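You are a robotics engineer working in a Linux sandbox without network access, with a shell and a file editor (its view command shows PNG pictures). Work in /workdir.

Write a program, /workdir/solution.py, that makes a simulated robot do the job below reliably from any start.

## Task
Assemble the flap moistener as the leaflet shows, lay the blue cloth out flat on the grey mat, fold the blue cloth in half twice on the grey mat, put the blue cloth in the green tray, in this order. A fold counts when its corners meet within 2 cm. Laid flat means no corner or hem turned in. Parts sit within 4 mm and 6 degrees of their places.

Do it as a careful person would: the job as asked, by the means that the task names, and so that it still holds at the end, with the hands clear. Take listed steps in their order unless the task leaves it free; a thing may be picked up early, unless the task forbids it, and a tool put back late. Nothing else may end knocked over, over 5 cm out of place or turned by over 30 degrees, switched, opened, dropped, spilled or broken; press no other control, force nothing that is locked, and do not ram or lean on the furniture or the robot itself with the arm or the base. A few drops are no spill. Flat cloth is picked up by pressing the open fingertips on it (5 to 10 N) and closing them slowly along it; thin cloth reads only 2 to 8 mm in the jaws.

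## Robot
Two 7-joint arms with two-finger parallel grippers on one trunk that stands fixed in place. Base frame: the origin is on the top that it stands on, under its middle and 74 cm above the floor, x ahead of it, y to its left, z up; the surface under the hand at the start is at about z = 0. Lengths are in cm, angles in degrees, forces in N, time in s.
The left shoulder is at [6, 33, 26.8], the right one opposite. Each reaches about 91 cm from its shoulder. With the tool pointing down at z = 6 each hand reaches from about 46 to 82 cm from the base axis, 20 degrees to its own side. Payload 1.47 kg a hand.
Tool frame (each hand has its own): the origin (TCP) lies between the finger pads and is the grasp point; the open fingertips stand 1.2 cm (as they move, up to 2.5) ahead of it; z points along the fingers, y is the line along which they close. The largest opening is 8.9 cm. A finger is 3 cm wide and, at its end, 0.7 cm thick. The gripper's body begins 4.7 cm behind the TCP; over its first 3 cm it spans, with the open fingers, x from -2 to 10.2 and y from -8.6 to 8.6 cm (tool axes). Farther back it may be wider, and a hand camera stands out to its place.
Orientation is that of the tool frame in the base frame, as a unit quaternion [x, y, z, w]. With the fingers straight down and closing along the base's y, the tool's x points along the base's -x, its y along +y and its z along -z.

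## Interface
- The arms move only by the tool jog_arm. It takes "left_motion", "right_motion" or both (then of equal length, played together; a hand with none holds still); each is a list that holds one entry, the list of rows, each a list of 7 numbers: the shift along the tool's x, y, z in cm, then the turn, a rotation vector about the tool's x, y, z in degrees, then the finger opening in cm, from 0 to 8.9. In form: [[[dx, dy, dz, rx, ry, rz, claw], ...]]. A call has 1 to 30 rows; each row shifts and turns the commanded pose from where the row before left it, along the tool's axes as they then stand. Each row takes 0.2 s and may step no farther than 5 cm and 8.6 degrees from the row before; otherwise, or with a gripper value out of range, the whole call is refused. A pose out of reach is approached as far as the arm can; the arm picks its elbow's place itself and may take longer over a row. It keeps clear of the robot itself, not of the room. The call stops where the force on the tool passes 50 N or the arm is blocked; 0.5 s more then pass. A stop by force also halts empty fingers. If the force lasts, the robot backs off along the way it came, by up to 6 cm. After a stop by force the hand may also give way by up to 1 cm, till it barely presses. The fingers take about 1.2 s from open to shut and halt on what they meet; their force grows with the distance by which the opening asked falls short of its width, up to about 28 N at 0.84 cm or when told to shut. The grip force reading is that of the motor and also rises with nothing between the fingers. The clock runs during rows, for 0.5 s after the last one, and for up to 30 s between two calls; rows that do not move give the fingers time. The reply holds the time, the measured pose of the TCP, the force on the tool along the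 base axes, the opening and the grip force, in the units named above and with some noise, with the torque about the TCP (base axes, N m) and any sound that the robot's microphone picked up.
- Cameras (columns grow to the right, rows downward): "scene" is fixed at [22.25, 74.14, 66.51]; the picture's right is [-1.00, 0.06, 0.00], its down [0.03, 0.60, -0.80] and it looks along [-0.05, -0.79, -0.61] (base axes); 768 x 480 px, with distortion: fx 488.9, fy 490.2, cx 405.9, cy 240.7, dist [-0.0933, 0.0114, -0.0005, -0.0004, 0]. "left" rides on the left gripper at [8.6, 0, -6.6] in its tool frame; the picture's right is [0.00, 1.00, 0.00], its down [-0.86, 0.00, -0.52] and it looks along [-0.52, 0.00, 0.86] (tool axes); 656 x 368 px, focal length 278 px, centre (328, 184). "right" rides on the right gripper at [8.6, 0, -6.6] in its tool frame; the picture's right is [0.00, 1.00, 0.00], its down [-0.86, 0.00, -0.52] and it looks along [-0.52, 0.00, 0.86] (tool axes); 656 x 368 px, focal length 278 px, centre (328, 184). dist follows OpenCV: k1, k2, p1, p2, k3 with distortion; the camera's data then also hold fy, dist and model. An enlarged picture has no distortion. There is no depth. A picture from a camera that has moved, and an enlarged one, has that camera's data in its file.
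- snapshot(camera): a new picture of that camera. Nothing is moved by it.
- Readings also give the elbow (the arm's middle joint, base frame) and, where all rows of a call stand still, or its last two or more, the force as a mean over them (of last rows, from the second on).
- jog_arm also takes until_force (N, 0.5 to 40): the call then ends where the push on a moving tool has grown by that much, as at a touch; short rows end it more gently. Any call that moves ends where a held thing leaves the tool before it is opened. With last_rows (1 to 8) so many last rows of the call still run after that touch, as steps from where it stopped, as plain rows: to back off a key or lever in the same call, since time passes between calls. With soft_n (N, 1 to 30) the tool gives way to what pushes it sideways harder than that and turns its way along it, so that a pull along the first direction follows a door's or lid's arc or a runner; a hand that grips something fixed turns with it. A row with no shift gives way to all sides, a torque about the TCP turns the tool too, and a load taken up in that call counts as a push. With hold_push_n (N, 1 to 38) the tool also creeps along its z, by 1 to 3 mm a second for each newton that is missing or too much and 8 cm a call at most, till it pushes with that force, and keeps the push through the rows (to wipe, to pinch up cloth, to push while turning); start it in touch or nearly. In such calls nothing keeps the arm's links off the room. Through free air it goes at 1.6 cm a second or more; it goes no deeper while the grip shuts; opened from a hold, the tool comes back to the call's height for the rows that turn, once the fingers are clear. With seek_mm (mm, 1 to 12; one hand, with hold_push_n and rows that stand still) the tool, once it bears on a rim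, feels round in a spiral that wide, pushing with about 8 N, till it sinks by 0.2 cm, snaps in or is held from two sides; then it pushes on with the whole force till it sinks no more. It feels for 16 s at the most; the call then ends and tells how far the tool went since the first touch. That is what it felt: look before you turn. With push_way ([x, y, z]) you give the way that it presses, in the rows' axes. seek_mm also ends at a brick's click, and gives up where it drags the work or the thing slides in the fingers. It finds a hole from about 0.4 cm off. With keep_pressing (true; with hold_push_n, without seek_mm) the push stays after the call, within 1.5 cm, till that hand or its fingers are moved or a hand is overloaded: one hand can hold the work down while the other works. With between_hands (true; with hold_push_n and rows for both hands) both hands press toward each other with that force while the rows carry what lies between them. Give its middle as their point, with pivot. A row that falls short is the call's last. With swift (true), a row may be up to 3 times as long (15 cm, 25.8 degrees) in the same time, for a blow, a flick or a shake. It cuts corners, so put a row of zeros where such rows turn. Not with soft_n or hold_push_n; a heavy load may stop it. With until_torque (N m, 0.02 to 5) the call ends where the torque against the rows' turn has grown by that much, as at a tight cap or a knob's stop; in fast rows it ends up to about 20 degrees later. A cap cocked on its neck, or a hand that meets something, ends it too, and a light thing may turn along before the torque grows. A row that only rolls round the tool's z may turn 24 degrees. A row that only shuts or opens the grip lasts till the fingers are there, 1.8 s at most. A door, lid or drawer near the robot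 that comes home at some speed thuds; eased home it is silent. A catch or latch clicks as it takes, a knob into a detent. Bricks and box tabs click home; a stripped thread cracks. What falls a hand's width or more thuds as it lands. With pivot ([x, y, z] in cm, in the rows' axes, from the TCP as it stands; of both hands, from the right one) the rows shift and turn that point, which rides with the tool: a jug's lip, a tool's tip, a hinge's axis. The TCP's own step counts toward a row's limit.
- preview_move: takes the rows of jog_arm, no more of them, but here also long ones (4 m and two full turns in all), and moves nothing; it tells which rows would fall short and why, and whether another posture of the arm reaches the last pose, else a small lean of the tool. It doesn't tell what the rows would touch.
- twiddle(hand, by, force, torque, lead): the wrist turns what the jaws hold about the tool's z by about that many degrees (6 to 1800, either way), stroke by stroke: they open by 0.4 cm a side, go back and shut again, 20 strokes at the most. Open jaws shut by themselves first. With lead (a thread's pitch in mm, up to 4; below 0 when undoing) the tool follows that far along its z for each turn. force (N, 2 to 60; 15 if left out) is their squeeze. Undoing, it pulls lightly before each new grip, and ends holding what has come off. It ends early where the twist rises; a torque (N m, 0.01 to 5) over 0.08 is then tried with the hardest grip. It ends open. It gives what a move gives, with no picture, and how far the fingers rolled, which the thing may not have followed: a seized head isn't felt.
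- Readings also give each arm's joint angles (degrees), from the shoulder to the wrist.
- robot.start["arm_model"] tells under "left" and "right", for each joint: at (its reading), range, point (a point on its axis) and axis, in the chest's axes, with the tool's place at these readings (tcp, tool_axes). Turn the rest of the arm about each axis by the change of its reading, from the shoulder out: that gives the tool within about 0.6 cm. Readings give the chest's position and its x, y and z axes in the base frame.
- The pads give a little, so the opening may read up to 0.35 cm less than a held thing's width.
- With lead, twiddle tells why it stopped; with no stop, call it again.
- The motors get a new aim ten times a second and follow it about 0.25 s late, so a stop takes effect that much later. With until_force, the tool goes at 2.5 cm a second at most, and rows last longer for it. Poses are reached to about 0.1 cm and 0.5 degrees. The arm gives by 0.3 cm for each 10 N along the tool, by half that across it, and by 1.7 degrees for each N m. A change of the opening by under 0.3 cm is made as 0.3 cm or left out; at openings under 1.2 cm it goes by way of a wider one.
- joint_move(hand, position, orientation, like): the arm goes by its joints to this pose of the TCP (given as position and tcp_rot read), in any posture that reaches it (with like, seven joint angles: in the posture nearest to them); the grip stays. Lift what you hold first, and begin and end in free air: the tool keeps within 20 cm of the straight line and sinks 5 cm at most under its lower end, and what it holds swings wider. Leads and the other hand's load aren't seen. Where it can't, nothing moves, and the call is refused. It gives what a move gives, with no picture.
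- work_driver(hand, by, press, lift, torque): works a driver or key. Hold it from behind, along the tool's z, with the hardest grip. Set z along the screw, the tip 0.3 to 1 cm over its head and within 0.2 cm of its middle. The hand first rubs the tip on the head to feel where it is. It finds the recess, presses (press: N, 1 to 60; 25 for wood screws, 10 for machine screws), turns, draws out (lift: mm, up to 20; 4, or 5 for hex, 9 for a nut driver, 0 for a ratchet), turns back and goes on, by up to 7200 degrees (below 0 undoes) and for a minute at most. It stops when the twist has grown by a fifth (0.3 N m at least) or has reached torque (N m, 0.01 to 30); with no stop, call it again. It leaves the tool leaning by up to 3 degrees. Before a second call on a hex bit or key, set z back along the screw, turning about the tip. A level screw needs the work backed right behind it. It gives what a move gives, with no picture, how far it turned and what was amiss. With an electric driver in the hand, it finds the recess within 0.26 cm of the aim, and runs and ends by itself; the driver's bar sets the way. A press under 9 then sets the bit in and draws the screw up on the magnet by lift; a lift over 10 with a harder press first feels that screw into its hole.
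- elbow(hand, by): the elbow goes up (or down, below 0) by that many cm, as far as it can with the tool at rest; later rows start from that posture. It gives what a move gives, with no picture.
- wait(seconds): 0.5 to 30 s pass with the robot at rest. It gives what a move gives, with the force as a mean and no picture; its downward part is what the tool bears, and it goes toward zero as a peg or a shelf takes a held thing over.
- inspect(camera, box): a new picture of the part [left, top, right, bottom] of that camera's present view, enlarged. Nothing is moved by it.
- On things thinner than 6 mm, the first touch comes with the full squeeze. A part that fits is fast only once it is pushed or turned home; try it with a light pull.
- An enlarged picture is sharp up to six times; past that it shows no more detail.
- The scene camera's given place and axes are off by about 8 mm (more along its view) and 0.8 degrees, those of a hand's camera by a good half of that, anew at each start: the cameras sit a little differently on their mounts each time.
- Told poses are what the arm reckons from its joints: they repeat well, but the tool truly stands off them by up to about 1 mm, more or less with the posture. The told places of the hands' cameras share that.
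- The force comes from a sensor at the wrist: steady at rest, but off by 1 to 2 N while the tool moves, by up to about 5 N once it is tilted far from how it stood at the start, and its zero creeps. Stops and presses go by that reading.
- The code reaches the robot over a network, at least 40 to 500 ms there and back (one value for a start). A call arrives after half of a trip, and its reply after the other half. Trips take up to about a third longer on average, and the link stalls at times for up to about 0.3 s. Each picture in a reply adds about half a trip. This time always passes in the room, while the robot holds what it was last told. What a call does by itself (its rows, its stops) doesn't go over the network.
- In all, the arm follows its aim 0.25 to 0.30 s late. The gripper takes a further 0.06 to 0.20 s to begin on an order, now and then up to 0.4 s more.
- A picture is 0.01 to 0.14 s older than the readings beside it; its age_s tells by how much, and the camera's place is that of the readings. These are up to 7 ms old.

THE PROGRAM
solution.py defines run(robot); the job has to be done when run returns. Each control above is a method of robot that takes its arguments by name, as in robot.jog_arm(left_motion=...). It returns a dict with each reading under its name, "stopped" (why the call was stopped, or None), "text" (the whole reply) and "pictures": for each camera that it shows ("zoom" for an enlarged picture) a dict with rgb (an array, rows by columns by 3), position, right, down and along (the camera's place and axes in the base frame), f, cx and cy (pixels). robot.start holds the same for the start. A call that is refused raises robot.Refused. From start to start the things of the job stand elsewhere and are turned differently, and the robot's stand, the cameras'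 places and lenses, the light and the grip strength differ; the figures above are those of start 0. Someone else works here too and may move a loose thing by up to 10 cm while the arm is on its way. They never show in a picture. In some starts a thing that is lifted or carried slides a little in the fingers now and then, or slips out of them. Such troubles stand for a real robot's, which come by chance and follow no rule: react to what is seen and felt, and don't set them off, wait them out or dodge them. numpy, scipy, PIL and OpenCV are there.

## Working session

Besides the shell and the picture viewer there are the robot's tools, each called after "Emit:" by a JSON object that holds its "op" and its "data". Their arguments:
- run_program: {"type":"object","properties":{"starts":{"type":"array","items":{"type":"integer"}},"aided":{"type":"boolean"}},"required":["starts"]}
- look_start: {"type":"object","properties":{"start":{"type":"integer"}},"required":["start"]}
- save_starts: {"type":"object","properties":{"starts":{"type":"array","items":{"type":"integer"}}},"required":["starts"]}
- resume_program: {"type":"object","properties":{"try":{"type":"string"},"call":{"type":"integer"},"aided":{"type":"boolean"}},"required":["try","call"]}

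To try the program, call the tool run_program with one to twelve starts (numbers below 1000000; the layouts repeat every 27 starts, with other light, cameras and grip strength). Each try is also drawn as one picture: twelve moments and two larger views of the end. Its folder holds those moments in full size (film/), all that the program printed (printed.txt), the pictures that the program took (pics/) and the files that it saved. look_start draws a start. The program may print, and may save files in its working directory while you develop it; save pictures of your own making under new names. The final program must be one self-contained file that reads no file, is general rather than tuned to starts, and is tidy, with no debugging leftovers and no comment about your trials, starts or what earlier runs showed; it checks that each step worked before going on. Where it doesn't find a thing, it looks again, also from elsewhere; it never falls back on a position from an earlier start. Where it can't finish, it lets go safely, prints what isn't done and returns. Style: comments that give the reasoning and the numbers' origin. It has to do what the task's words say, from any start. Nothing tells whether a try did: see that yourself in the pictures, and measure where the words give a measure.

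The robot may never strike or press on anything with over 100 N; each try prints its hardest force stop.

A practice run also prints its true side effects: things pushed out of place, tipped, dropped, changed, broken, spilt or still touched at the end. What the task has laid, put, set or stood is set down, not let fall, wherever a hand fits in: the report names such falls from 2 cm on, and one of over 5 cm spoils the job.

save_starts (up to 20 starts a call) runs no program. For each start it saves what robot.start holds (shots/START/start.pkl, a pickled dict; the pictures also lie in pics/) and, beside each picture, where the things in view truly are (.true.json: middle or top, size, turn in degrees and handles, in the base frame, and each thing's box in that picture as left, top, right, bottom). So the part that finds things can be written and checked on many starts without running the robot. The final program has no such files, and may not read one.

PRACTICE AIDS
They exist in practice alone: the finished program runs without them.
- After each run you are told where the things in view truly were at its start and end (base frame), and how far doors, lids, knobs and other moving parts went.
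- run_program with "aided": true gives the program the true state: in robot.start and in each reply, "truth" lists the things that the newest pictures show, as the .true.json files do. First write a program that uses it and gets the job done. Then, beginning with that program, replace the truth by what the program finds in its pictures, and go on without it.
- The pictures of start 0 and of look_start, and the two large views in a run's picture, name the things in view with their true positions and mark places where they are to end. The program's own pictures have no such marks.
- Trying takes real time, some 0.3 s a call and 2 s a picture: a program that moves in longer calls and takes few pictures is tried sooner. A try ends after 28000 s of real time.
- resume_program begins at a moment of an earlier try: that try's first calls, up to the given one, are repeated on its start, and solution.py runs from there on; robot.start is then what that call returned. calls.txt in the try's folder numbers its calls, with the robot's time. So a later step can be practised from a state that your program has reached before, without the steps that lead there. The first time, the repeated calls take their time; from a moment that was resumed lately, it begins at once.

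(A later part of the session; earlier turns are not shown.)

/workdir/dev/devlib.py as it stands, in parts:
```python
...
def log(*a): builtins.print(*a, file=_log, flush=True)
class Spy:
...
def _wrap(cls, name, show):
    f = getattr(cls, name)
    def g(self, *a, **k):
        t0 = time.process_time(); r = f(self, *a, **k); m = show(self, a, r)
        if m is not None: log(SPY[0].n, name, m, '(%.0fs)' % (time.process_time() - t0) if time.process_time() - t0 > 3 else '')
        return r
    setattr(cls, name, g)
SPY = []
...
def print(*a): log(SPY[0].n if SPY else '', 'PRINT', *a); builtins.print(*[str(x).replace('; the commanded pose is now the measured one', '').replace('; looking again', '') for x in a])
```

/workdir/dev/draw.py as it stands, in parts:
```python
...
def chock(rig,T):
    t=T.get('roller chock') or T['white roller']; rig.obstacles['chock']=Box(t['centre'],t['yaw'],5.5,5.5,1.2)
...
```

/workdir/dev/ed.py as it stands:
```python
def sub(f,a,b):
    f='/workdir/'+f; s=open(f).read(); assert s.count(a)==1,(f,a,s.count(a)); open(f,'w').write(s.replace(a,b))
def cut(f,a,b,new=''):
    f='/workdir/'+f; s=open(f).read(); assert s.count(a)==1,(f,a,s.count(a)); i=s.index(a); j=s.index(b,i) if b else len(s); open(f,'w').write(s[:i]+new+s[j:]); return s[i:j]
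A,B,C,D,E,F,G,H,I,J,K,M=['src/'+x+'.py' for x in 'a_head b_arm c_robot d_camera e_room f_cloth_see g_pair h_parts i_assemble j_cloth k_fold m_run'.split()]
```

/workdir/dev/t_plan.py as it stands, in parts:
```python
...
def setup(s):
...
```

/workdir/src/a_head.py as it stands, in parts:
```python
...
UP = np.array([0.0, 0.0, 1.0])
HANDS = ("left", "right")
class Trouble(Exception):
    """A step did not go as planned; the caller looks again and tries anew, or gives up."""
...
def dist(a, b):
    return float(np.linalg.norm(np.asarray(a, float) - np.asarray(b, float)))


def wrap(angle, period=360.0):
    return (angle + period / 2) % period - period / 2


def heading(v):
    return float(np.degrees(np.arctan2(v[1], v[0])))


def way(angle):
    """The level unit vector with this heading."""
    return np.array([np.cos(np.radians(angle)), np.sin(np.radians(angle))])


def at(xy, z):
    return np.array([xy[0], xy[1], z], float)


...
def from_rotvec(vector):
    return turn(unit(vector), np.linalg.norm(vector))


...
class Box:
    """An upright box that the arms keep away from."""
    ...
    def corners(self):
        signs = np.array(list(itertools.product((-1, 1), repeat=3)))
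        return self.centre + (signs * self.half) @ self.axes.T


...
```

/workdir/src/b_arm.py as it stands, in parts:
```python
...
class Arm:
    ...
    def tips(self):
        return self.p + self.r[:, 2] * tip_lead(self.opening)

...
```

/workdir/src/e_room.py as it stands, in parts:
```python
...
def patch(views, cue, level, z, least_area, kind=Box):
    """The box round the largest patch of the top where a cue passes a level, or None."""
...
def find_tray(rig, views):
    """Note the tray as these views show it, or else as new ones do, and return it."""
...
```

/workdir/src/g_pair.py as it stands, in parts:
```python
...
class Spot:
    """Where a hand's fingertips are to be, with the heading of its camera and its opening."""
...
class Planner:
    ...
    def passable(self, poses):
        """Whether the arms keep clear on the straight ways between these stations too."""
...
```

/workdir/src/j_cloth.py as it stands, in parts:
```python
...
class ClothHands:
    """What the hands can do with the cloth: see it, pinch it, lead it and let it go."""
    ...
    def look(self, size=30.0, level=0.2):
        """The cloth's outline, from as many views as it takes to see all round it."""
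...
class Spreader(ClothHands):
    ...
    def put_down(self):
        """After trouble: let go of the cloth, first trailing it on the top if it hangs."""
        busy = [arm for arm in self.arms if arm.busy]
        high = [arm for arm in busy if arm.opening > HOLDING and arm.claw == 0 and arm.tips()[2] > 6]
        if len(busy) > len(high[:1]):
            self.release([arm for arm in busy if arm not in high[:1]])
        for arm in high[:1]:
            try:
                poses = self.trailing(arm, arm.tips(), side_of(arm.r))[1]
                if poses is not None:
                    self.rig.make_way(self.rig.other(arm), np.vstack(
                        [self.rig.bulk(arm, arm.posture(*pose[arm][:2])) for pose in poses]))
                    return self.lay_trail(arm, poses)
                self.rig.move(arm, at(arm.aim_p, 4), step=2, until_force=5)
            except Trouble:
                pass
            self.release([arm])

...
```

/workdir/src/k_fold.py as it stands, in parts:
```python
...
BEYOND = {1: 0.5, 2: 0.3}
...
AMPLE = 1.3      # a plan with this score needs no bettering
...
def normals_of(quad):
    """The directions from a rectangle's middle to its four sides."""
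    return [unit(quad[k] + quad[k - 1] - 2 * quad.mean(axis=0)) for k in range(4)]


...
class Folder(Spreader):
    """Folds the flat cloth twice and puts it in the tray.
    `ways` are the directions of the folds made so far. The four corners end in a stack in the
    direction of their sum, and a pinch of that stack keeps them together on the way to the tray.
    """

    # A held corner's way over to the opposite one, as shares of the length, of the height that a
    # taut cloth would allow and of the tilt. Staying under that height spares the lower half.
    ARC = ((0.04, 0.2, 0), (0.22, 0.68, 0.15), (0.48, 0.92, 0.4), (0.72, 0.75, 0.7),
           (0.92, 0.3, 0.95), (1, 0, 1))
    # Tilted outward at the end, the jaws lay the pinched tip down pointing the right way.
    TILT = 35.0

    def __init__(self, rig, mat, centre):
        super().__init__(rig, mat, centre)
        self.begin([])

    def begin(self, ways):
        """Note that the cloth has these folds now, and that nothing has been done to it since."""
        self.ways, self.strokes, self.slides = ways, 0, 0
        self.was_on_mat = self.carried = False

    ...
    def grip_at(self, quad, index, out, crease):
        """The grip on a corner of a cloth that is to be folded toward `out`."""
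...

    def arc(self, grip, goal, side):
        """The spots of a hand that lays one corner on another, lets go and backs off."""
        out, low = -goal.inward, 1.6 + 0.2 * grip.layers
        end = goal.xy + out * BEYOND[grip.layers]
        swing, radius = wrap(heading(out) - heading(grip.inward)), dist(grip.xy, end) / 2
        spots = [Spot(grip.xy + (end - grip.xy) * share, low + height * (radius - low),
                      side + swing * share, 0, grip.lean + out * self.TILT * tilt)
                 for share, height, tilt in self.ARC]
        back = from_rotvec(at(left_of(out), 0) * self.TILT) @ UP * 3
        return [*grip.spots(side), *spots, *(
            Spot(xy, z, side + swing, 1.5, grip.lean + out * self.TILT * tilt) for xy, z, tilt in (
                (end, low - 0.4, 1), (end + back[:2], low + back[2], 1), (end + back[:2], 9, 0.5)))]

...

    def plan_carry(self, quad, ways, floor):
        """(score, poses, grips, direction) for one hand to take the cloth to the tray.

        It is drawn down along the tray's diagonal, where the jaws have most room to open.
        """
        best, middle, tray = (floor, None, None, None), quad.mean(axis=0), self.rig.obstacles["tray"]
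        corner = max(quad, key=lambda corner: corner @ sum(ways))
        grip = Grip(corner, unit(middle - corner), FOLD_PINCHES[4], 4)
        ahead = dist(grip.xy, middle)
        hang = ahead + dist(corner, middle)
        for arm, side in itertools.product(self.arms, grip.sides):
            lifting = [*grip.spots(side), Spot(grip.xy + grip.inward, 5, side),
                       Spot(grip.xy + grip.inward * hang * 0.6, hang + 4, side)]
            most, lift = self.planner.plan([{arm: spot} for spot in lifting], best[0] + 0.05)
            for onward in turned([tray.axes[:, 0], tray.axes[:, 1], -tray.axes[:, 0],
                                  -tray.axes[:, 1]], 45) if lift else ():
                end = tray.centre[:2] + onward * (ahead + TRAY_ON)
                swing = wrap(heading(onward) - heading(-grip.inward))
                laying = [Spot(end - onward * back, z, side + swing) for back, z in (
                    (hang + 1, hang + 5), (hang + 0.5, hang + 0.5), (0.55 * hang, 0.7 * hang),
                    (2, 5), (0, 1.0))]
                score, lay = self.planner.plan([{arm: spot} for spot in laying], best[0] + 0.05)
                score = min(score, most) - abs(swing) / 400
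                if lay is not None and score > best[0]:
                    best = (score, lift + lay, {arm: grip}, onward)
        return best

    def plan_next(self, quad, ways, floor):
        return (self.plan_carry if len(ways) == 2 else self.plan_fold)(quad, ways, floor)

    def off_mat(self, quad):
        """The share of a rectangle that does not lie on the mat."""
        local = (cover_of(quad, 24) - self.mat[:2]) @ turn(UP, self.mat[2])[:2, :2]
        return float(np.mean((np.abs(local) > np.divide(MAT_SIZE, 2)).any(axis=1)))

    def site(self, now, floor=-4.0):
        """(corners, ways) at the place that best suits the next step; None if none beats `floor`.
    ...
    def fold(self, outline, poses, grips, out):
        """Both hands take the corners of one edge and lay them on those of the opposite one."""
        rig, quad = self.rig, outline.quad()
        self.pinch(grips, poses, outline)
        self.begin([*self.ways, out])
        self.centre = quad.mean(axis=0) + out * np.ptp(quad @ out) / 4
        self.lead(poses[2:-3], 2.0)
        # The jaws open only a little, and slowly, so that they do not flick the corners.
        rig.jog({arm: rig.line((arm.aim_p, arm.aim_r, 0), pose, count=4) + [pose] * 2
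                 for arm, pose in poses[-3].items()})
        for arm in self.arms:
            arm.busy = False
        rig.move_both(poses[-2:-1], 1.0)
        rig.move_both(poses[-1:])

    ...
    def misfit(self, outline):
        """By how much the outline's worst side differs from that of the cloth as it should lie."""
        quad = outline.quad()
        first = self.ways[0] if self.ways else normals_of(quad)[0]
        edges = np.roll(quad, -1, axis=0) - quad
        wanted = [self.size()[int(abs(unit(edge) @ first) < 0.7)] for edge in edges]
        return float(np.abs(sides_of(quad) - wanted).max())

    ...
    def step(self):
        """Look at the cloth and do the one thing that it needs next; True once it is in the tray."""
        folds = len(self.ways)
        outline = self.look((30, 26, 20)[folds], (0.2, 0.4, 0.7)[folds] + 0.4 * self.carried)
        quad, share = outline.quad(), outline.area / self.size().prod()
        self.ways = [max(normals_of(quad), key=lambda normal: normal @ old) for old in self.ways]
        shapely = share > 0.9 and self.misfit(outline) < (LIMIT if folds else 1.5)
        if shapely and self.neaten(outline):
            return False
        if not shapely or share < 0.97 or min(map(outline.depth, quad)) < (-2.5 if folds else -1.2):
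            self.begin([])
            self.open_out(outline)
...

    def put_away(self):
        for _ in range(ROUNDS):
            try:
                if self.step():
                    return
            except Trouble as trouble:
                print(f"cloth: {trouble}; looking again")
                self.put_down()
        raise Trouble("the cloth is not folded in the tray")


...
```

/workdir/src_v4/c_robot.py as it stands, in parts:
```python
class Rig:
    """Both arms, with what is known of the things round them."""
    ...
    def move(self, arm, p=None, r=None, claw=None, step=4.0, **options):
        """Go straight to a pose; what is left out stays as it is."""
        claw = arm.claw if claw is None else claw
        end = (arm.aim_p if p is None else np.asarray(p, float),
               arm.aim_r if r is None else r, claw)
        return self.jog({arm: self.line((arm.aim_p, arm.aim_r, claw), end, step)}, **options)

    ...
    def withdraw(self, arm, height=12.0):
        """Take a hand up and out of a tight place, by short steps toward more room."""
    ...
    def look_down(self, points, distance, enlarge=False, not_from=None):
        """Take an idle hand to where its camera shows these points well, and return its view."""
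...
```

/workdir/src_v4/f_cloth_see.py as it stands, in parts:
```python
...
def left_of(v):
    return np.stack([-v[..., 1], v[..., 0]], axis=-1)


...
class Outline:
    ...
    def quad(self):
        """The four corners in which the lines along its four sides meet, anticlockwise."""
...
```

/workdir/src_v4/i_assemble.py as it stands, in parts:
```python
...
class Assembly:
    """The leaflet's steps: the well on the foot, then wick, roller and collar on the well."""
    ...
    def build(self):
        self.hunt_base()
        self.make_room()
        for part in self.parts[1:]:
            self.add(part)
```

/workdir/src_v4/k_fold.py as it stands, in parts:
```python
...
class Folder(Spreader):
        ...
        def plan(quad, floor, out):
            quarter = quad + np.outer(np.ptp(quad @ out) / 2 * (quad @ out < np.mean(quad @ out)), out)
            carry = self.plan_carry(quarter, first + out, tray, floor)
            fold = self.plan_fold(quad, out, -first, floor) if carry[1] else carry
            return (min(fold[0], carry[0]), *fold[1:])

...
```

```bash
cd /workdir; cat src/i_assemble.py; cat dev/exp11.py
```

```text
# ---------------------------------------------------------------------------------------------
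# Assembling the moistener
# ---------------------------------------------------------------------------------------------

HOVER = 6.5      # from this far over a grasp the hand's camera has the part in mid picture
LIFT = 1.3       # parts are carried this low, so that one that slips out comes to no harm
LYING = (9, 9, 0.2, 0.6, 0.6, 30)      # spreads for a part that lies on the level
ASKEW = (9, 9, 1.0, 8, 8, 30)          # and for one that may have landed on something


def grasp_pose(part, origin, side, pitch):
    """The tool's pose with the jaws shut on a part whose origin is there."""
    r = hand_down(side, pitch)
    return origin + UP * part.grip - r[:, 2] * tip_lead(part.width), r


def sides_for(part, yaw):
    """The headings of the camera with which a hand holds a part in line with this yaw."""
    return (yaw + 90, yaw - 90) if part.round else (yaw, yaw + 180)


class Assembly:
    """The leaflet's steps: the well on the foot, then wick, roller and collar on the well."""

    def __init__(self, rig, mat, views):
        self.rig, self.mat = rig, mat
        self.foot, self.well, self.wick, self.roller, self.collar = self.parts = (
            Foot(), Well(), Wick(), Roller(), Collar())
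        self.built, known = [self.foot], []
        for part in (self.foot, self.well, self.wick, self.collar, self.roller):
            part.put(*search(views, part, (28, 0), 70, known)[0][1:])
            known.append(part)
        self.rig.obstacles["chock"] = Box(self.roller.p, self.roller.yaw, 5.5, 5.5, 1.2)
        self.note()

    def note(self):
        self.rig.obstacles.update({part.name: part.box() for part in self.parts})

    def others(self, part):
        return [other for other in self.parts if other is not part]

    def bearer(self, part):
        return self.foot if part is self.well else self.well

    # ---- finding ----

    def sight(self, arm, part, spans, spreads=LYING, view=None):
        """Correct a part's pose from where the hand is; False if it is not there."""
        view = view or self.rig.look(arm, part.corners(spans[0]))
        spans = (*spans[:5], 0 if part.round else spans[5])
        screens = [other for other in self.others(part) if dist(other.p, part.p) < 15
                   and not (part in self.built and other in self.built)]
        found = Fit(view, part, spreads, screens=screens).adopt(spans)
        self.note()
        return found

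    def examine(self, part, spans, spreads=LYING):
        """Like sight(), with whichever idle hand gets the best view."""
        view = self.rig.look_down(part.corners(1.0), 25, enlarge=True)
        return self.sight(None, part, spans, spreads, view)

    def hunt(self, part):
        """Find a part that is not where it was: round that place first, then all over the top."""
        last, views, tried = at(part.p, 0), [], []
        taken = [other for other in self.others(part) if other not in self.built]
        rounds = [[last], [last], [last + at(22 * way(a), 0) for a in (0, 90, 180, 270)]]
        for spots, reach in zip(rounds, (16, 25, 50)):
            for spot in spots:
                try:
                    views.append(self.rig.look_down(
                        Box(spot, 0, 16, 16, 1).corners()[::2], 45,
                        not_from=views[-1].pose()[0] if views else None))
                except Trouble:
                    continue
            for score, xy, yaw in search(views, part, last, reach, taken)[:3] if views else ():
                if score < 0.12 or any(dist(xy, other) < 1.5 for other in tried):
                    continue
                tried.append(xy)
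                part.put(xy, yaw, part.p[2] if part in self.built else None)
                try:
                    if self.examine(part, (2, 2, 0, 0, 0, 18), ASKEW):
                        return
                except Trouble:
                    continue
            part.put(last, part.yaw, part.p[2])
        raise Trouble(f"the {part.name} is not to be found")

    def hunt_base(self):
        """Find the foot, with what stands on it; the well shows best once it is there."""
        lead = self.built[min(len(self.built) - 1, 1)]
        if not self.examine(lead, (2, 2, 0, 0, 0, 18)):
            self.hunt(lead)
        self.align(lead)

    def align(self, lead):
        """Have the parts that are built so far stand where this one of them is seen."""
        for part in self.built:
            part.put(lead.p, lead.yaw, 0 if part is self.foot else self.seat_of(part)[2])
        self.note()

    def seat_of(self, part):
        return self.bearer(part).p + UP * part.seat

    # ---- choosing a hand ----

    def room(self, arm, part, origin, side, pitch, skip):
        """The clearance for taking or leaving a part there, and for hovering over that place."""
        (p, r), least = grasp_pose(part, origin, side, pitch), 2.5
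        other = self.rig.fixed_bulk(self.rig.other(arm))
        for rise in (0, HOVER):
            room, q = self.rig.best_posture(arm, p + UP * rise, r, part.width + part.spare, skip,
                                            other)
            if q is None:
                return room
            least = min(least, room)
        return least - max(abs(q[6]) - 110, 0) / 40

    def placings(self, arm, part, pitch, seat, yaw):
        """(clearance, side) of the better way round for this hand to put a part in its place."""
        skip = [other.name for other in (part, *self.built, self.well)]
        return max((self.room(arm, part, seat, side, pitch, skip)
                    - abs(wrap(side - side_of(arm.r))) / 900 * arm.busy, side)
                   for side in sides_for(part, yaw))

    def takings(self, part):
        """{(arm, pitch): (clearance, side)} for the ways to take a part where it lies."""
        sides = range(0, 360, 30) if part.round else (part.yaw, part.yaw + 180)
        skip = [part.name] + [other.name for other in self.built if dist(other.p, part.p) < 4]
        skip += ["chock"] * (part is self.roller)
        return {(arm, pitch): max((self.room(arm, part, part.p, side, pitch, skip)
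                                   - abs(pitch) / 30, side) for side in sides)
                for arm in self.rig.arms.values() for pitch in part.pitches}

    def best_way(self, part, takings, seat, yaw):
        """(clearance, arm, side, pitch) of the best way to take a part and put it in place."""
        best = (-99.0, None, 0, 0)
        for (arm, pitch), (room, side) in sorted(takings.items(), key=lambda item: -item[1][0]):
            if room > best[0]:
                room = min(room, self.placings(arm, part, pitch, seat, yaw)[0] - abs(pitch) / 30)
                best = max(best, (room, arm, side, pitch), key=lambda way_: way_[0])
        return best

    # ---- the foot ----

    def make_room(self):
        """Slide the foot a little where it lies too close to the robot for the hands to work."""
        foot, rest = self.foot, self.parts[1:]
        takings = {part: self.takings(part) for part in rest}
        limits = {part: min(max(takings[part].values())[0], 1.3) for part in rest}

        def lack(xy):
            """How much less room the hands have at a foot there than they have anyway."""
            return max(limits[part] - self.best_way(
                part, takings[part], at(xy, part.seat + (part is not self.well)), foot.yaw)[0]
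                for part in rest)

        for _ in range(3):
            now = lack(foot.p)
            if now < 0.5:
                return
            slides = []
            for wall, aside in itertools.product(range(0, 360, 90), (0, 25, -25)):
                for length in (3, 6, 9, 13):
                    end = foot.p[:2] + length * way(foot.yaw + wall + aside)
                    lane = self.lane(end)
                    if lane < -0.5:
                        break
                    # The cloth will need the middle of the mat.
                    cost = (max(lack(end), 0) + length / 30 + abs(aside) / 100 + max(1 - lane, 0)
                            + max(25 - dist(end, self.mat[:2]), 0) / 6)
                    slides.append((cost, wall, end))
            for cost, wall, end in sorted(slides, key=lambda slide: slide[0])[:6]:
                if cost < now and self.slide(foot.yaw + wall, 3.3 if wall % 180 == 0 else 1.9, end):
                    break
            else:
                return
            self.hunt_base()

    def lane(self, end):
        """The least gap to other things that the foot has at the end and midway of a slide."""
        foot = self.foot
        rim = Foot.outline[::3, :3] @ foot.r.T
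        points = np.vstack([rim + at(foot.p[:2] + (end - foot.p[:2]) * s, 0) for s in (0.5, 1)])
        robot = np.vstack([MAST[:1]] + [arm.shape[:1] for arm in self.rig.arms.values()])
        return min(gap(np.c_[points, np.ones(len(points))], robot),
                   *(thing.distance(points).min() for name, thing in self.rig.obstacles.items()
                     if name != foot.name))

    def slide(self, toward, reach, end):
        """Draw the foot to `end` with shut fingertips in its pocket; False if no hand can."""
        rig, foot = self.rig, self.foot
        start = at(foot.p[:2] + way(toward) * reach, 1.0)
        shift = at(end - foot.p[:2] + way(toward) * 0.3, 0)
        options = []
        for arm, side, lean in itertools.product(rig.arms.values(), (90, -90), LEANS):
            p, r, _ = tip_pose(start, toward + side, 0, lean)
            other = rig.fixed_bulk(rig.other(arm))
            room = min(rig.best_posture(arm, p + step, r, 0, [foot.name], other)[0]
                       for step in (0 * UP, 4 * UP, shift))
            options.append((min(room, 2) - np.linalg.norm(lean) / 30, arm, p, r))
        room, arm, p, r = max(options, key=lambda option: option[0])
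        if room < -1:
            return False
        rig.travel(arm, p + 4 * UP, r, 0, [foot.name])
        rig.move(arm, p + 1.2 * UP)
        rig.move(arm, p - 0.3 * UP, step=0.15, until_force=2.5)
        if arm.p[2] - p[2] < 0.95:
            rig.move(arm, arm.aim_p + 0.1 * UP)
            rig.move(arm, arm.aim_p + shift, step=0.5, until_force=18)
            foot.p = foot.p + at(arm.p - p, 0) - at(way(toward) * 0.3, 0)
        rig.move(arm, arm.aim_p - at(way(toward) * 0.4, 0))
        rig.move(arm, arm.aim_p + 6 * UP)
        return True

    # ---- taking and placing ----

    def take(self, part):
        """Pick a part up; returns the arm and its pitch."""
        rig = self.rig
        for _ in range(3):
            room, arm, side, pitch = self.best_way(part, self.takings(part), self.seat_of(part),
                                                   self.bearer(part).yaw)
            if room < -1.5:
                raise Trouble(f"no hand can take the {part.name} to its place")
            p, r = grasp_pose(part, part.p, side, pitch)
            rig.travel(arm, p + HOVER * UP, r, part.width + part.spare)
            before, yaw = part.p, part.yaw
            if not self.sight(arm, part, (2, 2, 0, 0, 0, 18), LYING if part.p[2] < 0.5 else ASKEW):
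                self.hunt(part)
            elif dist(before, part.p) < 1.2 and (part.round or abs(wrap(yaw - part.yaw)) < 10):
                break
        else:
            raise Trouble(f"the {part.name} does not stay put")
        p, r = grasp_pose(part, part.p, side + (0 if part.round else wrap(part.yaw - yaw)), pitch)
        rig.move(arm, p + UP * (part.size[2] - part.grip + 1.0), r)
        if rig.move(arm, p, step=0.4, until_force=4):
            raise Trouble(f"the fingers met something beside the {part.name}")
        rig.settle(arm, p, r, 0.08)
        # Asking for 1 cm less than the width gives the full squeeze.
        rig.move(arm, claw=part.width - 1.0)
        if not -0.6 < arm.opening - part.width < 0.35:
            raise Trouble(f"the jaws did not shut on the {part.name}")
        arm.busy, self.held = True, (arm.r.T @ (part.p - arm.p), arm.r.T @ part.r)
        if rig.move(arm, p + UP * (LIFT + 1.2 * (part is self.roller)), step=0.8):
            raise Trouble(f"the {part.name} slipped")
        return arm, pitch

    def follow_hand(self, arm, part):
        part.p, part.r = arm.p + arm.r @ self.held[0], arm.r @ self.held[1]

    def carry(self, arm, part, origin, side, pitch):
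        """Bring the held part's origin to a place, as low over the top as the things allow."""
        self.follow_hand(arm, part)
        hull = part.hull()[::4]
        r = hand_down(side, pitch)
        self.rig.travel(arm, origin - r @ self.held[0], r, skip=[part.name],
                        load=np.c_[(hull - arm.p) @ arm.r, np.zeros(len(hull))])

    def free_spot(self, arm, part, near, lengths, side, pitch):
        """The spot of the top nearest the held part, at one of these lengths from a point."""
        self.follow_hand(arm, part)
        hull = (part.hull()[::4] - part.p) @ arm.r @ hand_down(side, pitch).T
        things = [thing for name, thing in self.rig.obstacles.items() if name != part.name]
        for length in lengths:
            spots = [at(near[:2] + length * way(bearing), 0) for bearing in range(0, 360, 15)]
            for spot in sorted(spots, key=lambda spot: dist(spot, part.p)):
                if (min(thing.distance(hull + spot).min() for thing in things) > 1.2
                        and self.room(arm, part, spot + UP * LIFT, side, pitch, [part.name]) > 1):
                    return spot
        return None

    def see_held(self, arm, part):
        """Measure how the part sits in the fingers now: it may have slid or turned in them."""
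        self.follow_hand(arm, part)
        view = self.rig.look(arm, part.corners(1.2))
        for sink, spans in ((0, (0.6, 0, 0.6, 0, 9, 0)), (1.2, (2.0, 0, 1.8, 0, 30, 0))):
            part.p = part.p + sink * arm.r[:, 2]
            fit = Fit(view, part, (3, 0.1, 1.0, 0.7, 12, 0.7), arm.r)
            if fit.adopt(spans) and (sink or fit.share > 0.75):
                self.held = (arm.r.T @ (part.p - arm.p), arm.r.T @ part.r)
                return
            self.follow_hand(arm, part)
        raise Trouble(f"the {part.name} is not seen in the fingers")

    def aim(self, arm, part, origin, yaw):
        """The tool's pose that has the held part level, in line with this yaw and its origin there."""
        along = part.r[:, 0]
        if part.round:
            along = np.cross(np.cross(part.r[:, 2], arm.r[:, 1]), part.r[:, 2])
        top = np.cross(along, np.cross(UP, along)) if part is self.roller else part.r[:, 2]
        want = at(way(heading(along) + wrap(yaw - heading(along), 180)), 0)
        swing = Rotation.align_vectors([want, UP], [unit(along), unit(top)])[0].as_matrix()
        half = part.size[2] / 2
        return origin + UP * half + swing @ (arm.p - part.middle()), swing @ arm.r

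    def place(self, arm, part, pitch):
        """Set the held part into its place and let go."""
        rig, bearer = self.rig, self.bearer(part)
        for attempt in range(5):
            room, side = self.placings(arm, part, pitch, self.seat_of(part), bearer.yaw)
            if room < -1.5:
                raise Trouble(f"this hand cannot put the {part.name} in its place")
            beside = self.free_spot(arm, part, bearer.p, (8, 10, 12, 14), side, pitch)
            if beside is not None and dist(part.p[:2], bearer.p[:2]) > 15:
                self.carry(arm, part, beside + UP * LIFT, side, pitch)
                self.see_held(arm, part)
            # Held a little high and back, the part leaves its place open to the camera.
            self.carry(arm, part, at(bearer.p[:2] - way(side) * (1.5 if room > 1.5 else 0),
                                     bearer.p[2] + part.entry + 2.5), side, pitch)
            self.see_held(arm, part)
            view = rig.look(arm, bearer.corners(1.0))
            view.hide(part.hull())
            screens = [other for other in self.built if other is not bearer]
            fit = Fit(view, bearer, LYING, screens=screens, least=0.25)
            if not fit.adopt((0.4, 0.4, 0, 0, 0, 3)):
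                self.hunt_base()
                continue
            seat = self.seat_of(part)
            p, r = self.aim(arm, part, seat, bearer.yaw)
            upright = grasp_pose(part, seat, side_of(r), pitch)
            if dist(p, upright[0]) > (0.75 if part.round else 1.6) or np.linalg.norm(
                    rotvec(r.T @ upright[1])) > (9 if part.round else 18):
                raise Trouble(f"the {part.name} has slid too far in the fingers")
            if self.insert(arm, part, p, r):
                return
        raise Trouble(f"the {part.name} does not go into its place")

    def insert(self, arm, part, p, r):
        """Lower the held part to its place; there let go and rise. False if it is held up."""
        rig, over = self.rig, p + UP * (part.entry - part.seat + 0.5)
        if rig.move(arm, at(over, arm.aim_p[2]), r, step=1.5) or rig.move(arm, over, step=1.5):
            raise Trouble(f"the {part.name} slipped")
        rig.settle(arm, over, r)
        stopped = rig.move(arm, p + UP * (part.short - 0.15), step=0.15, until_force=5)
        if stopped and "left the tool" in stopped:
            raise Trouble(f"the {part.name} slipped")
        if arm.p[2] - p[2] > part.short + 0.3:
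            rig.move(arm, over + 1.5 * UP, step=1.5)
            return False
        if stopped:
            rig.move(arm, arm.p + 0.05 * UP)
        opening = part.width + (0.3 if part.round else part.spare)
        rig.jog({arm: [(arm.aim_p, arm.aim_r, opening)]})
        arm.busy = False
        rig.move(arm, over + UP * (0.5 - part.grip), step=0.8)
        rig.move(arm, p + UP * (HOVER + 1), claw=part.width + part.spare)
        return True

    def in_place(self, part, arm=None):
        """Look whether a part sits in its place, to better than the task's 4 mm and 6 degrees."""
        bearer = self.bearer(part)
        view = (self.rig.look(arm, bearer.corners(1.0)) if arm else
                self.rig.look_down(bearer.corners(1.0), 25, enlarge=True))
        part.put(bearer.p, bearer.yaw, self.seat_of(part)[2])
        if part.round and not Fit(view, bearer, LYING).adopt((0.8, 0.8, 0, 0, 0, 6)):
            return False
        seen = Fit(view, part, (9, 9, 0.6, 4, 4, 30), screens=self.built, least=0.3).adopt(
            (1.6, 1.6, 0.8, 0, 0, 0 if part.round else 12))
        miss = part.middle() - self.seat_of(part) - UP * part.size[2] / 2
        lean = abs(part.r[2, 0]) if part is self.roller else np.hypot(*part.r[:2, 2])
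        # But for the wick, a part that lies level at the right height can only be in its place.
        return (seen and np.hypot(*miss[:2]) < (0.34 if part.round else 0.5) and abs(miss[2]) < 0.3
                and lean < np.radians(4)
                and (part.round or abs(wrap(part.yaw - bearer.yaw, 180)) < 4))

    def let_go(self, part):
        """After trouble: set down whatever is still held, and lift the hands clear."""
        for arm in self.rig.arms.values():
            if arm.busy:
                if arm.opening > part.width - 0.7:
                    self.set_down(arm, part)
                self.follow_hand(arm, part)
                part.put(part.p, part.yaw)
                arm.busy = False
            if arm.p[2] < 13:
                self.rig.move(arm, at(arm.aim_p, 13), step=2)

    def set_down(self, arm, part):
        """Stand the held part on the nearest free spot of the top and open the jaws."""
        rig, side = self.rig, side_of(arm.r)
        self.follow_hand(arm, part)
        spot = self.free_spot(arm, part, part.p, (0, 4, 8, 12, 16, 22), side, 0)
        if spot is not None and dist(spot[:2], part.p[:2]) > 1:
            self.carry(arm, part, at(spot, part.p[2] + 2), side, 0)
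            self.follow_hand(arm, part)
        rig.move(arm, *self.aim(arm, part, at(part.p, min(part.p[2], 3)), part.yaw), step=2)
        rig.move(arm, arm.aim_p - 3.5 * UP, step=0.25, until_force=4)
        rig.move(arm, claw=part.width + part.spare)

    def add(self, part):
        """One step of the leaflet, done anew until the part is seen in its place."""
        for _ in range(7):
            try:
                arm, pitch = self.take(part)
                self.place(arm, part, pitch)
                if self.in_place(part, arm) or self.in_place(part):
                    self.built.append(part)
                    return self.align(self.well)
            except Trouble as trouble:
                print(f"{part.name}: {trouble}; looking again")
                self.let_go(part)
                self.hunt(part)
        raise Trouble(f"the {part.name} is not in its place")

    def build(self):
        self.hunt_base()
        self.make_room()
        for part in self.parts[1:]:
            self.add(part)


def run(robot):
    robot = Spy(robot); rig = Rig(robot)
    mat, views = survey(rig)
    pickle.dump({h: rig.arms[h].mount for h in HANDS}, open('mounts.pkl', 'wb'))
    rig.obstacles['tray'] = patch(views, greenness, 0.12, 1.1, 200)
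    job = Assembly(rig, mat, views)
    def cue(v):
        return navy(v)
    b = patch(views, cue, 0.9, 3.3, 70); rig.obstacles['cloth'] = b; log('cloth', b.centre, b.half)
    job.build()
    builtins.print('built')
```

```bash
cd /workdir/dev; cat t_plan.py t_home.py draw.py ed.py; cat fl.py exp24.py
```

```text
# offline: can the cloth steps be planned in every layout?
from t_feas import *
import time
np.set_printoptions(precision=1,suppress=True)
MATS={3:8,12:8,18:8}
def mat_of(s,T):
    if 'grey mat' in T: m=T['grey mat']; return np.array([*m['top'][:2],m['yaw']])
    if s in MATS: return np.array([13.6,-9,-45])
    return np.array([28.3,{0:9,4:24,7:19,16:19,17:14,19:19,21:19}[s],-90])
def square(c,yaw,a=CLOTH_SIDE,b=CLOTH_SIDE): return Outline(placed(np.array([[-a,-b,0],[a,-b,0],[a,b,0],[-a,b,0]])/2,(*c,yaw))[:,:2])
class Stop(Exception): pass
def setup(s):
    rig,T=start_rig(s); mat=mat_of(s,T); n=way(mat[2]+90); n=n*np.sign(n@(np.array(T['moistener leaflet']['centre'][:2])-mat[:2])); rig.obstacles['wall']=Wall(mat[:2]+48.5*n,n)
    for k in ('blue well','felt wick','white roller','steel collar','grey mat'): rig.obstacles.pop(k,None)
    f=T['moistener foot']; rig.obstacles['moistener foot']=Box(f['centre'],f['yaw'],11.2,8,7.2)
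    if s%27!=6: rig.obstacles['shirts']=Box(mat[:2]+35*left_of(n),mat[2],20,24,7)
    t=rig.obstacles.pop('green tray',None); g=T.get('green tray')
    rig.obstacles['tray']=Tray(g.get('top',g.get('centre')),g['yaw'],22.4,22.4,2.2) if g else Tray((58,-52) if abs(mat[2]+45)<5 else (30,-45),mat[2],22.4,22.4,2.2)
    return rig,T,mat,Folder(rig,mat,mat)
from t_plan import *
for s in map(int,sys.argv[2:]):
    rig,T,mat,job=setup(s); t0=time.time()
    if sys.argv[1]=='0': del rig.obstacles['moistener foot']
    out='%d mat %s'%(s,mat); now=mat[:2]
    for k in range(3):
        r=job.site(now)
        if r is None: out+=' FAIL %.0fs'%(time.time()-t0); break
        q,ways=r; sc,_,g,o=job.plan_next(q,ways,-1.5); m=q.mean(0)
        out+=' | %.1f %s a%d off %.2f ways %s>%d %.0fs'%(sc,m,wrap(heading(q[1]-q[0])-mat[2],90),job.off_mat(q),[round(heading(w)) for w in ways],heading(o),time.time()-t0); t0=time.time()
        job.begin([*ways,o]); now=m+o*7.1
    print(out,flush=True)
from t_plan import *
def draw(rig,mat,quads=(),marks=(),S=4,title=''):
    im=np.full((130*S,110*S,3),255,np.uint8); P=lambda p:np.int32((np.array(p)[...,1::-1]*(-1,-1)+(50,85))*S) if 0 else np.int32(np.stack([(np.array(p)[...,0]+25)*S,(60-np.array(p)[...,1])*S],-1))
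    cv2.fillPoly(im,[P(rectangle_at(mat[:2],way(mat[2]),46,34))],(215,215,215)); n=rig.obstacles['wall'].normal
    for d in (-30,48.5): cv2.line(im,*[tuple(P(mat[:2]+n*d+left_of(n)*s).tolist()) for s in (-150,150)],(0,0,0),1)
    for k,t in rig.obstacles.items():
        if k!='wall': cv2.polylines(im,[P(rectangle_at(t.centre[:2],t.axes[:2,0],*2*t.half[:2]))],1,(0,0,200),1)
    for c,r in (((0,0),6),((6,33),5.4),((6,-33),5.4)): cv2.circle(im,P(c).tolist(),int(r*S),(0,0,0),-1)
    for c in ((6,33),(6,-33)): cv2.circle(im,P(c).tolist(),int(22*S),(150,150,150),1)
    for q,col in zip(quads,((255,0,0),(0,160,0),(200,0,200),(0,150,200))*3): cv2.polylines(im,[P(q)],1,col,2)
    for m in marks: cv2.circle(im,P(m).tolist(),2,(0,140,255),-1)
    cv2.putText(im,title,(5,20),0,.6,(0,0,0),1); return im
def chock(rig,T):
    t=T.get('roller chock') or T['white roller']; rig.obstacles['chock']=Box(t['centre'],t['yaw'],5.5,5.5,1.2)
if __name__=='__main__':
    ims=[]
    for s in map(int,sys.argv[1:]):
        rig,T,mat,job=setup(s); chock(rig,T); ims.append(draw(rig,mat,[rectangle_at(job.on_mat(-18,2),way(mat[2]),28.4,28.4)],title=str(s)))
    cv2.imwrite('../view/a.png',np.hstack(ims))
def sub(f,a,b):
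    f='/workdir/'+f; s=open(f).read(); assert s.count(a)==1,(f,a,s.count(a)); open(f,'w').write(s.replace(a,b))
def cut(f,a,b,new=''):
    f='/workdir/'+f; s=open(f).read(); assert s.count(a)==1,(f,a,s.count(a)); i=s.index(a); j=s.index(b,i) if b else len(s); open(f,'w').write(s[:i]+new+s[j:]); return s[i:j]
A,B,C,D,E,F,G,H,I,J,K,M=['src/'+x+'.py' for x in 'a_head b_arm c_robot d_camera e_room f_cloth_see g_pair h_parts i_assemble j_cloth k_fold m_run'.split()]
def K(): return np.array(SPY[0].T['blue cloth']['own_corners'])
def report(tag, folds):
    k = K(); D = np.linalg.norm(k[:, None] - k[None], axis=2); X = np.linalg.norm(k[:, None, :2] - k[None, :, :2], axis=2)
    if folds == 2: log('  ##', tag, 'D %.1f xy %.1f' % (D.max(), X.max()), k.tolist())
    else:
        ps = min((((0, 1), (2, 3)), ((0, 3), (1, 2))), key=lambda ps: D[ps[0]] + D[ps[1]]); log('  ##', tag, 'D', *['%.1f (xy %.1f)' % (D[p], X[p]) for p in ps], k.tolist())
def start_job(robot):
    robot, rig, mat = resumed(robot)
    t = rig.obstacles['tray']; t.__class__ = Tray
    return Folder(rig, mat, np.mean(robot.T['blue cloth']['own_corners'], axis=0))
def run(robot):
    job = start_job(robot); job.TILT = TILT1; outline = job.look()
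    sc, *plan = job.plan_fold(outline.quad(), [], -1.5); log('plan', sc, plan[2])
    job.fold(outline, *plan); outline = job.look(26, 0.4); report('fold1', 1)
    q = outline.quad()
    for c in sorted(q, key=lambda c: -c @ job.ways[0])[:2]:
        e = sorted(q, key=lambda x: dist(x, c))[1:3]; job.stroke(c, unit(unit(e[0] - c) + unit(e[1] - c)), 7.0)
    outline = job.look(26, 0.4); report('stroked', 1)
    job.TILT = TILT2
    sc, *plan = job.plan_fold(outline.quad(), job.ways, -1.5); log('plan', sc, plan[2])
    if plan[0] is None:
        place, ways = job.site(outline.centre); job.was_on_mat = True; job.bring(outline, place, ways); outline = job.look(26, 0.4); report('slid', 1)
        sc, *plan = job.plan_fold(outline.quad(), job.ways, -1.5); log('plan', sc, plan[2])
    job.fold(outline, *plan); outline = job.look(20, 0.7); report('fold2', 2)
    job.neaten(outline); outline = job.look(20, 0.7); report('stroked', 2)
```

```bash
cd /workdir; cp -r src src_v5; cd dev; python3 - <<'EOF'
from ed import *
K='src/k_fold.py'
cut(K,"    # Tilted outward at the end, the jaws","    def __init__(self, rig, mat, centre):\n        super().__init__(rig, mat, centre)\n        self.begin([])",
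'''    # Tilted outward at the end, the jaws lay the pinched tip down pointing the right way. Where
    # there is no room for that, they tilt less: (degrees, cost).
    TILTS = ((35, 0.0), (18, 0.35), (0, 0.7))

''')
cut(K,"    def arc(self, grip, goal, side):","    def plan_carry(",
'''    def arc(self, grip, goal, side, tilt):
        """The spots of a hand that lays one corner on another, lets go and backs off."""
        out, low = -goal.inward, 1.6 + 0.2 * grip.layers
        end = goal.xy + out * BEYOND[grip.layers]
        swing, radius = wrap(heading(out) - heading(grip.inward)), dist(grip.xy, end) / 2
        spots = [Spot(grip.xy + (end - grip.xy) * share, low + height * (radius - low),
                      side + swing * share, 0, grip.lean + out * tilt * part)
                 for share, height, part in self.ARC]
        back = from_rotvec(at(left_of(out), 0) * tilt) @ UP * 3
        return [*grip.spots(side), *spots, *(
            Spot(xy, z, side + swing, 1.5, grip.lean + out * tilt * part) for xy, z, part in (
                (end, low - 0.4, 1), (end + back[:2], low + back[2], 1), (end + back[:2], 9, 0.5)))]

    def arcs(self, arm, grip, goal, floor):
        """(cost, spots) of the arcs on which this hand could take that corner over."""
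        return [(cost, spots) for side in grip.sides
                if self.planner.plan([{arm: grip.spots(side)[1]}], floor)[1]
                for tilt, cost in self.TILTS for spots in [self.arc(grip, goal, side, tilt)]
                if self.planner.plan([{arm: spots[7]}], floor + cost)[1]]

    def plan_fold(self, quad, ways, floor):
        """(score, poses, grips, direction) of the best next fold, made with both hands."""
        best, crease = (floor, None, None, None), -ways[0] if ways else None
        for out in [out for out in normals_of(quad) if not ways or abs(out @ crease) < 0.5]:
            order, grips = np.argsort(quad @ out), [self.grip_at(quad, k, out, crease) for k in range(4)]
            goals = {held: next(k for k in order[2:] if (k - held) % 2) for held in order[:2]}
            folded = np.array([(corner + quad[goals.get(k, k)]) / 2 for k, corner in enumerate(quad)])
            astray = 6 * self.off_mat(folded)
            for held in (order[:2], order[1::-1]) if best[0] + astray < AMPLE else ():
                choices = []
                for arm, k in zip(self.arms, held):
                    choices.append(self.arcs(arm, grips[k], grips[goals[k]], best[0] + astray)
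                                   if all(choices) else [])
                for (a, left), (b, right) in sorted(itertools.product(*choices),
                                                    key=lambda pair: pair[0][0] + pair[1][0]):
                    cost = astray + (a + b) / 2
                    spots = [dict(zip(self.arms, both)) for both in zip(left, right)]
                    if self.planner.plan(spots[7:8], best[0] + cost + 0.05)[1] is None:
                        continue
                    score, poses = self.planner.plan(spots, best[0] + cost + 0.05)
                    if poses is not None and self.planner.passable(poses):
                        best = (score - cost, poses, dict(zip(self.arms, (grips[k] for k in held))), out)
        return best

''')
sub(K,'''        self.begin([*self.ways, out])
''','''        for arm, grip in grips.items():
            # What was pinched off the planned place is to land mirrored in the fold.
            miss = arm.tips()[:2] - grip.xy
            for pose, share in zip(poses[2:], [share for share, _, _ in self.ARC] + [1] * 3):
                p, r, claw = pose[arm]
                pose[arm] = (p + at(miss - 2 * share * (miss @ out) * out, 0), r, claw)
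        self.begin([*self.ways, out])
''')
sub(K,"self.look((30, 26, 20)[folds],","self.look((34, 29.9, 22)[folds],")
EOF
cat > t_home.py <<'EOF'
from draw import *
for s in map(int,sys.argv[2:]):
    rig,T,mat,job=setup(s); t0=time.time(); chock(rig,T)
    if sys.argv[1]=='0': del rig.obstacles['moistener foot']
    out='%d mat %s'%(s,mat); now=mat[:2]
    for k in range(3):
        r=job.site(now)
        if r is None: out+=' FAIL %.0fs'%(time.time()-t0); break
        q,ways=r; sc,_,g,o=job.plan_next(q,ways,-1.5); m=q.mean(0)
        out+=' | %.1f %s a%d off %.2f ways %s>%d %.0fs'%(sc,m,wrap(heading(q[1]-q[0])-mat[2],90),job.off_mat(q),[round(heading(w)) for w in ways],heading(o),time.time()-t0); t0=time.time()
        job.begin([*ways,o]); now=m+o*7.1
    print(out,flush=True)
EOF
head -c 600 t_feas.py; export OMP_NUM_THREADS=1; (timeout 560 python3 t_home.py 1 3 8 12 0 9 > /tmp/a.txt 2>&1 &  timeout 560 python3 t_home.py 1 18 22 25 6 17 13 > /tmp/b.txt 2>&1; wait); cat /tmp/a.txt /tmp/b.txt
```

```text
from t_parts import *
import json,glob
exec(open('devlib.py').read().split('def truth_obstacles')[1].join(['def truth_obstacles','']).split('def cam_pose')[0])
def start_rig(s):
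    rb=type('R',(),{})(); rb.start=pickle.load(open(f'../shots/{s}/start.pkl','rb')); rig=Rig(rb); T={}
    for f in glob.glob(f'../shots/{s}/pics/*.true.json'):
        for t in json.load(open(f))['things']: T.setdefault(t['name'],{}).update(t)
    truth_obstacles(rig,T); rig.obstacles.pop('roller chock',None)
    if 'moistener leaflet' in T:
        t=T['moistener leaflet']; rig.obstacles['moistener leaflet']=Board(t3 mat [ 13.6  -9.  -45. ] | 0.1 [ 20.7 -10.4] a0 off 0.04 ways []>-135 4s | 1.1 [ 26.3 -10.4] a0 off 0.04 ways [-135]>135 6s | 2.0 [23.5 -7.6] a0 off 0.00 ways [-135, 135]>-178 1s
8 mat [ 13.6  -9.  -45. ] | -0.9 [23.5 -1.9] a15 off 0.33 ways []>-119 1s | 0.5 [ 26.3 -10.4] a0 off 0.04 ways [-135]>135 21s | 2.0 [23.5 -7.6] a0 off 0.00 ways [-135, 135]>-174 1s
12 mat [ 13.6  -9.  -45. ] | 0.1 [ 20.7 -10.4] a0 off 0.04 ways []>-135 7s | 0.8 [24.9 -9. ] a0 off 0.00 ways [-135]>135 8s | 2.0 [23.5 -7.6] a0 off 0.00 ways [-135, 135]>174 1s
0 mat [ 28.3   9.  -90. ] | 1.3 [30.3  9. ] a0 off 0.00 ways []>90 2s | 1.5 [30.3  1. ] a0 off 0.00 ways [90]>0 7s | 2.0 [36.3  1. ] a0 off 0.00 ways [90, 0]>46 0s
9 mat [ 23.3  14.  -90. ] | 1.2 [23.3  6. ] a15 off 0.03 ways []>105 13s | 1.0 [25.3 16. ] a-45 off 0.00 ways [135]>-135 18s | 1.7 [19.3 12. ] a-45 off 0.00 ways [135, -135]>51 0s
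18 mat [ 13.6  -9.  -45. ] | -0.2 [ 17.8 -13.2] a0 off 0.00 ways []>-135 9s | 0.5 [ 22.1 -11.8] a0 off 0.00 ways [-135]>135 14s | 2.0 [22.1 -9. ] a0 off 0.00 ways [-135, 135]>180 1s
22 mat [ 13.6  -9.  -45. ] | 0.1 [ 20.7 -10.4] a0 off 0.04 ways []>-135 6s | 0.5 [ 22.1 -11.8] a0 off 0.00 ways [-135]>135 12s | 2.0 [22.1 -9. ] a0 off 0.00 ways [-135, 135]>171 1s
25 mat [ 13.6  -9.  -45. ] | 0.5 [ 23.5 -10.4] a0 off 0.12 ways []>-135 9s | 1.1 [ 26.3 -10.4] a0 off 0.04 ways [-135]>135 6s | 2.0 [23.5 -7.6] a0 off 0.00 ways [-135, 135]>-175 1s
6 mat [16.   6.6 45. ] | 0.1 [21.7  6.6] a-15 off 0.06 ways []>120 5s | 0.7 [23.1 10.8] a-45 off 0.00 ways [180]>90 22s | 1.9 [23.1  5.2] a-45 off 0.00 ways [180, 90]>174 3s
17 mat [ 28.3  14.  -90. ] | 1.2 [32.3  8. ] a0 off 0.04 ways []>-90 7s | 1.4 [30.3  6. ] a-45 off 0.00 ways [-135]>-45 7s | 1.9 [34.3  2. ] a-45 off 0.00 ways [-135, -45]>-127 1s
13 mat [ 28.3  19.  -90. ] | 1.3 [32.3 13. ] a-15 off 0.06 ways []>-104 12s | 1.4 [30.3 11. ] a-45 off 0.00 ways [-135]>-45 3s | 1.9 [34.3  7. ] a-45 off 0.00 ways [-135, -45]>-45 1s
```

```bash
cd /workdir; cat > src/m_run.py <<'EOF'


# ---------------------------------------------------------------------------------------------
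# The job
# ---------------------------------------------------------------------------------------------

def find_heap(rig, mat, views):
    """The box round the crumpled cloth, as the survey shows it or else as closer views do."""
    for bearing in range(0, 360, 90):
        heap = patch(views, navy, 0.9, 3.3, 70)
        if heap is not None:
            return heap
        views = views + [rig.look_down(Box(mat[:2] + 15 * way(bearing), 0, 20, 20, 0).corners()[::2], 50)]
    raise Trouble("the cloth is not to be seen")


def hands_clear(rig):
    """Open whatever is still shut, and lift both hands well off the things."""
    for arm in rig.arms.values():
        arm.busy = False
        rig.withdraw(arm, 15.0)


def run(robot):
    rig = Rig(robot)
    undone = ["assemble the flap moistener", "lay the cloth flat, fold it and put it in the tray"]
    try:
        mat, views = survey(rig)
        find_tray(rig, views)
        assembly = Assembly(rig, mat, views)
        rig.obstacles["cloth"] = find_heap(rig, mat, views)
        assembly.build()
        undone.pop(0)
        Folder(rig, mat, rig.obstacles.pop("cloth").centre).put_away()
        undone.pop(0)
    except (Trouble, robot.Refused) as trouble:
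        print(f"Giving up: {trouble}.")
    hands_clear(rig)
    print("Not done: " + "; ".join(undone) + "." if undone else "Done.")
EOF
cd dev; python3 - <<'EOF'
from ed import *
K='src/k_fold.py'
sub(K,'''    def put_away(self):
''','''    def put_away(self):
        site = self.site(self.mat[:2])
        if site is not None:
            self.home = site[0].mean(axis=0)
''')
J='src/j_cloth.py'
sub(J,'''                self.rig.move(arm, at(arm.aim_p, 4), step=2, until_force=5)
''','''                self.rig.move(arm, at(arm.aim_p, 4), step=2, until_force=5)
''')
EOF
grep -n "TypeError" -B12 ../runs/027_start*/log.txt | tail -30
cat > full.py <<'EOF'
def Kc(): return np.array(SPY[0].T['blue cloth']['own_corners'])
def report(tag, folds):
    if 'blue cloth' not in SPY[0].T: return
    k = Kc(); D = np.linalg.norm(k[:, None] - k[None], axis=2); X = np.linalg.norm(k[:, None, :2] - k[None, :, :2], axis=2)
    if folds == 2: log('  ##', tag, 'D %.1f xy %.1f' % (D.max(), X.max()))
    elif folds == 1:
        ps = min((((0, 1), (2, 3)), ((0, 3), (1, 2))), key=lambda ps: D[ps[0]] + D[ps[1]]); log('  ##', tag, 'D', *['%.1f (xy %.1f)' % (D[p], X[p]) for p in ps])
_l2 = ClothHands.look
def _look2(s, *a):
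    r = _l2(s, *a)
    if getattr(s, 'ways', None): report('folds %d carried %d ways %s misfit %.1f' % (len(s.ways), s.carried, [round(heading(w)) for w in s.ways], s.misfit(r)), len(s.ways))
    return r
ClothHands.look = _look2
_wrap(Folder, 'fold', lambda s, a, r: 'toward %.0f lean %s' % (heading(a[3]), [np.round(np.degrees(a[1][7][x][1][:2, 2] @ np.array([a[3], left_of(a[3])]).T * -1)) for x in s.arms]))
_wrap(Folder, 'carry', lambda s, a, r: '')
_wrap(Folder, 'bring', lambda s, a, r: '%s -> %s' % (a[0].centre, s.centre))
_wrap(ClothHands, 'stroke', lambda s, a, r: '%s %.1f %s' % (a[0], a[2], r))
_wrap(Folder, 'plan_next', lambda s, a, r: None if a[2] != -1.5 or sys._getframe(2).f_code.co_name != 'step' else '%.2f' % r[0])
import sys
_survey = survey
def survey(rig):
    mat, views = _survey(rig); RIG.append((rig, mat))
    pickle.dump({h: rig.arms[h].mount for h in HANDS}, open('mounts.pkl', 'wb'))
    return mat, views
RIG = []
_pa = Folder.put_away
def _put_away(s):
    pickle.dump((s.mat, ''), open('mat.pkl', 'wb'))
    pickle.dump({n: (type(o).__name__, o.__dict__) for n, o in s.rig.obstacles.items()}, open('room.pkl', 'wb'))
    log(SPY[0].n, 'CLOTH BEGINS', SPY[0].last['time_s']); _pa(s)
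Folder.put_away = _put_away
_run = run
def run(robot):
    _run(Spy(robot))
EOF
./build.sh dev/full.py dev/tail.py
```

```text
../runs/027_start13/log.txt-98-                                    ~~~~^^^^^
../runs/027_start13/log.txt:99:TypeError: 'NoneType' object is not subscriptable
--
../runs/027_start14/log.txt-31-  File "solution.py", line 2474, in lay_flat
../runs/027_start14/log.txt-32-    self.put_down()
../runs/027_start14/log.txt-33-    ~~~~~~~~~~~~~^^
../runs/027_start14/log.txt-34-  File "solution.py", line 2410, in put_down
../runs/027_start14/log.txt-35-    self.release([arm for arm in busy if arm not in high[:1]])
../runs/027_start14/log.txt-36-    ~~~~~~~~~~~~^^^^^^^^^^^^^^^^^^^^^^^^^^^^^^^^^^^^^^^^^^^^^^
../runs/027_start14/log.txt-37-  File "solution.py", line 2666, in _release
../runs/027_start14/log.txt-38-    log(SPY[0].n, 'release', *['%s %s %d %.2f' % (x.name[0], x.tips(), side_of(x.r), x.opening) for x in a[0]]); _rel(s, *a)
../runs/027_start14/log.txt-39-                                                                                                                 ~~~~^^^^^^^
../runs/027_start14/log.txt-40-  File "solution.py", line 2103, in release
../runs/027_start14/log.txt-41-    rig.move_both([back] + [{arm: (*away[arm][:2], arm.claw) for arm in arms}] * bool(away), 4.0)
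../runs/027_start14/log.txt-42-                                    ~~~~^^^^^
../runs/027_start14/log.txt:43:TypeError: 'NoneType' object is not subscriptable
--
../runs/027_start25/log.txt-39-  File "solution.py", line 2474, in lay_flat
../runs/027_start25/log.txt-40-    self.put_down()
../runs/027_start25/log.txt-41-    ~~~~~~~~~~~~~^^
../runs/027_start25/log.txt-42-  File "solution.py", line 2421, in put_down
../runs/027_start25/log.txt-43-    self.release([arm])
../runs/027_start25/log.txt-44-    ~~~~~~~~~~~~^^^^^^^
../runs/027_start25/log.txt-45-  File "solution.py", line 2666, in _release
../runs/027_start25/log.txt-46-    log(SPY[0].n, 'release', *['%s %s %d %.2f' % (x.name[0], x.tips(), side_of(x.r), x.opening) for x in a[0]]); _rel(s, *a)
../runs/027_start25/log.txt-47-                                                                                                                 ~~~~^^^^^^^
../runs/027_start25/log.txt-48-  File "solution.py", line 2103, in release
../runs/027_start25/log.txt-49-    rig.move_both([back] + [{arm: (*away[arm][:2], arm.claw) for arm in arms}] * bool(away), 4.0)
../runs/027_start25/log.txt-50-                                    ~~~~^^^^^
../runs/027_start25/log.txt:51:TypeError: 'NoneType' object is not subscriptable
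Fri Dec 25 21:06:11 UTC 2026
```

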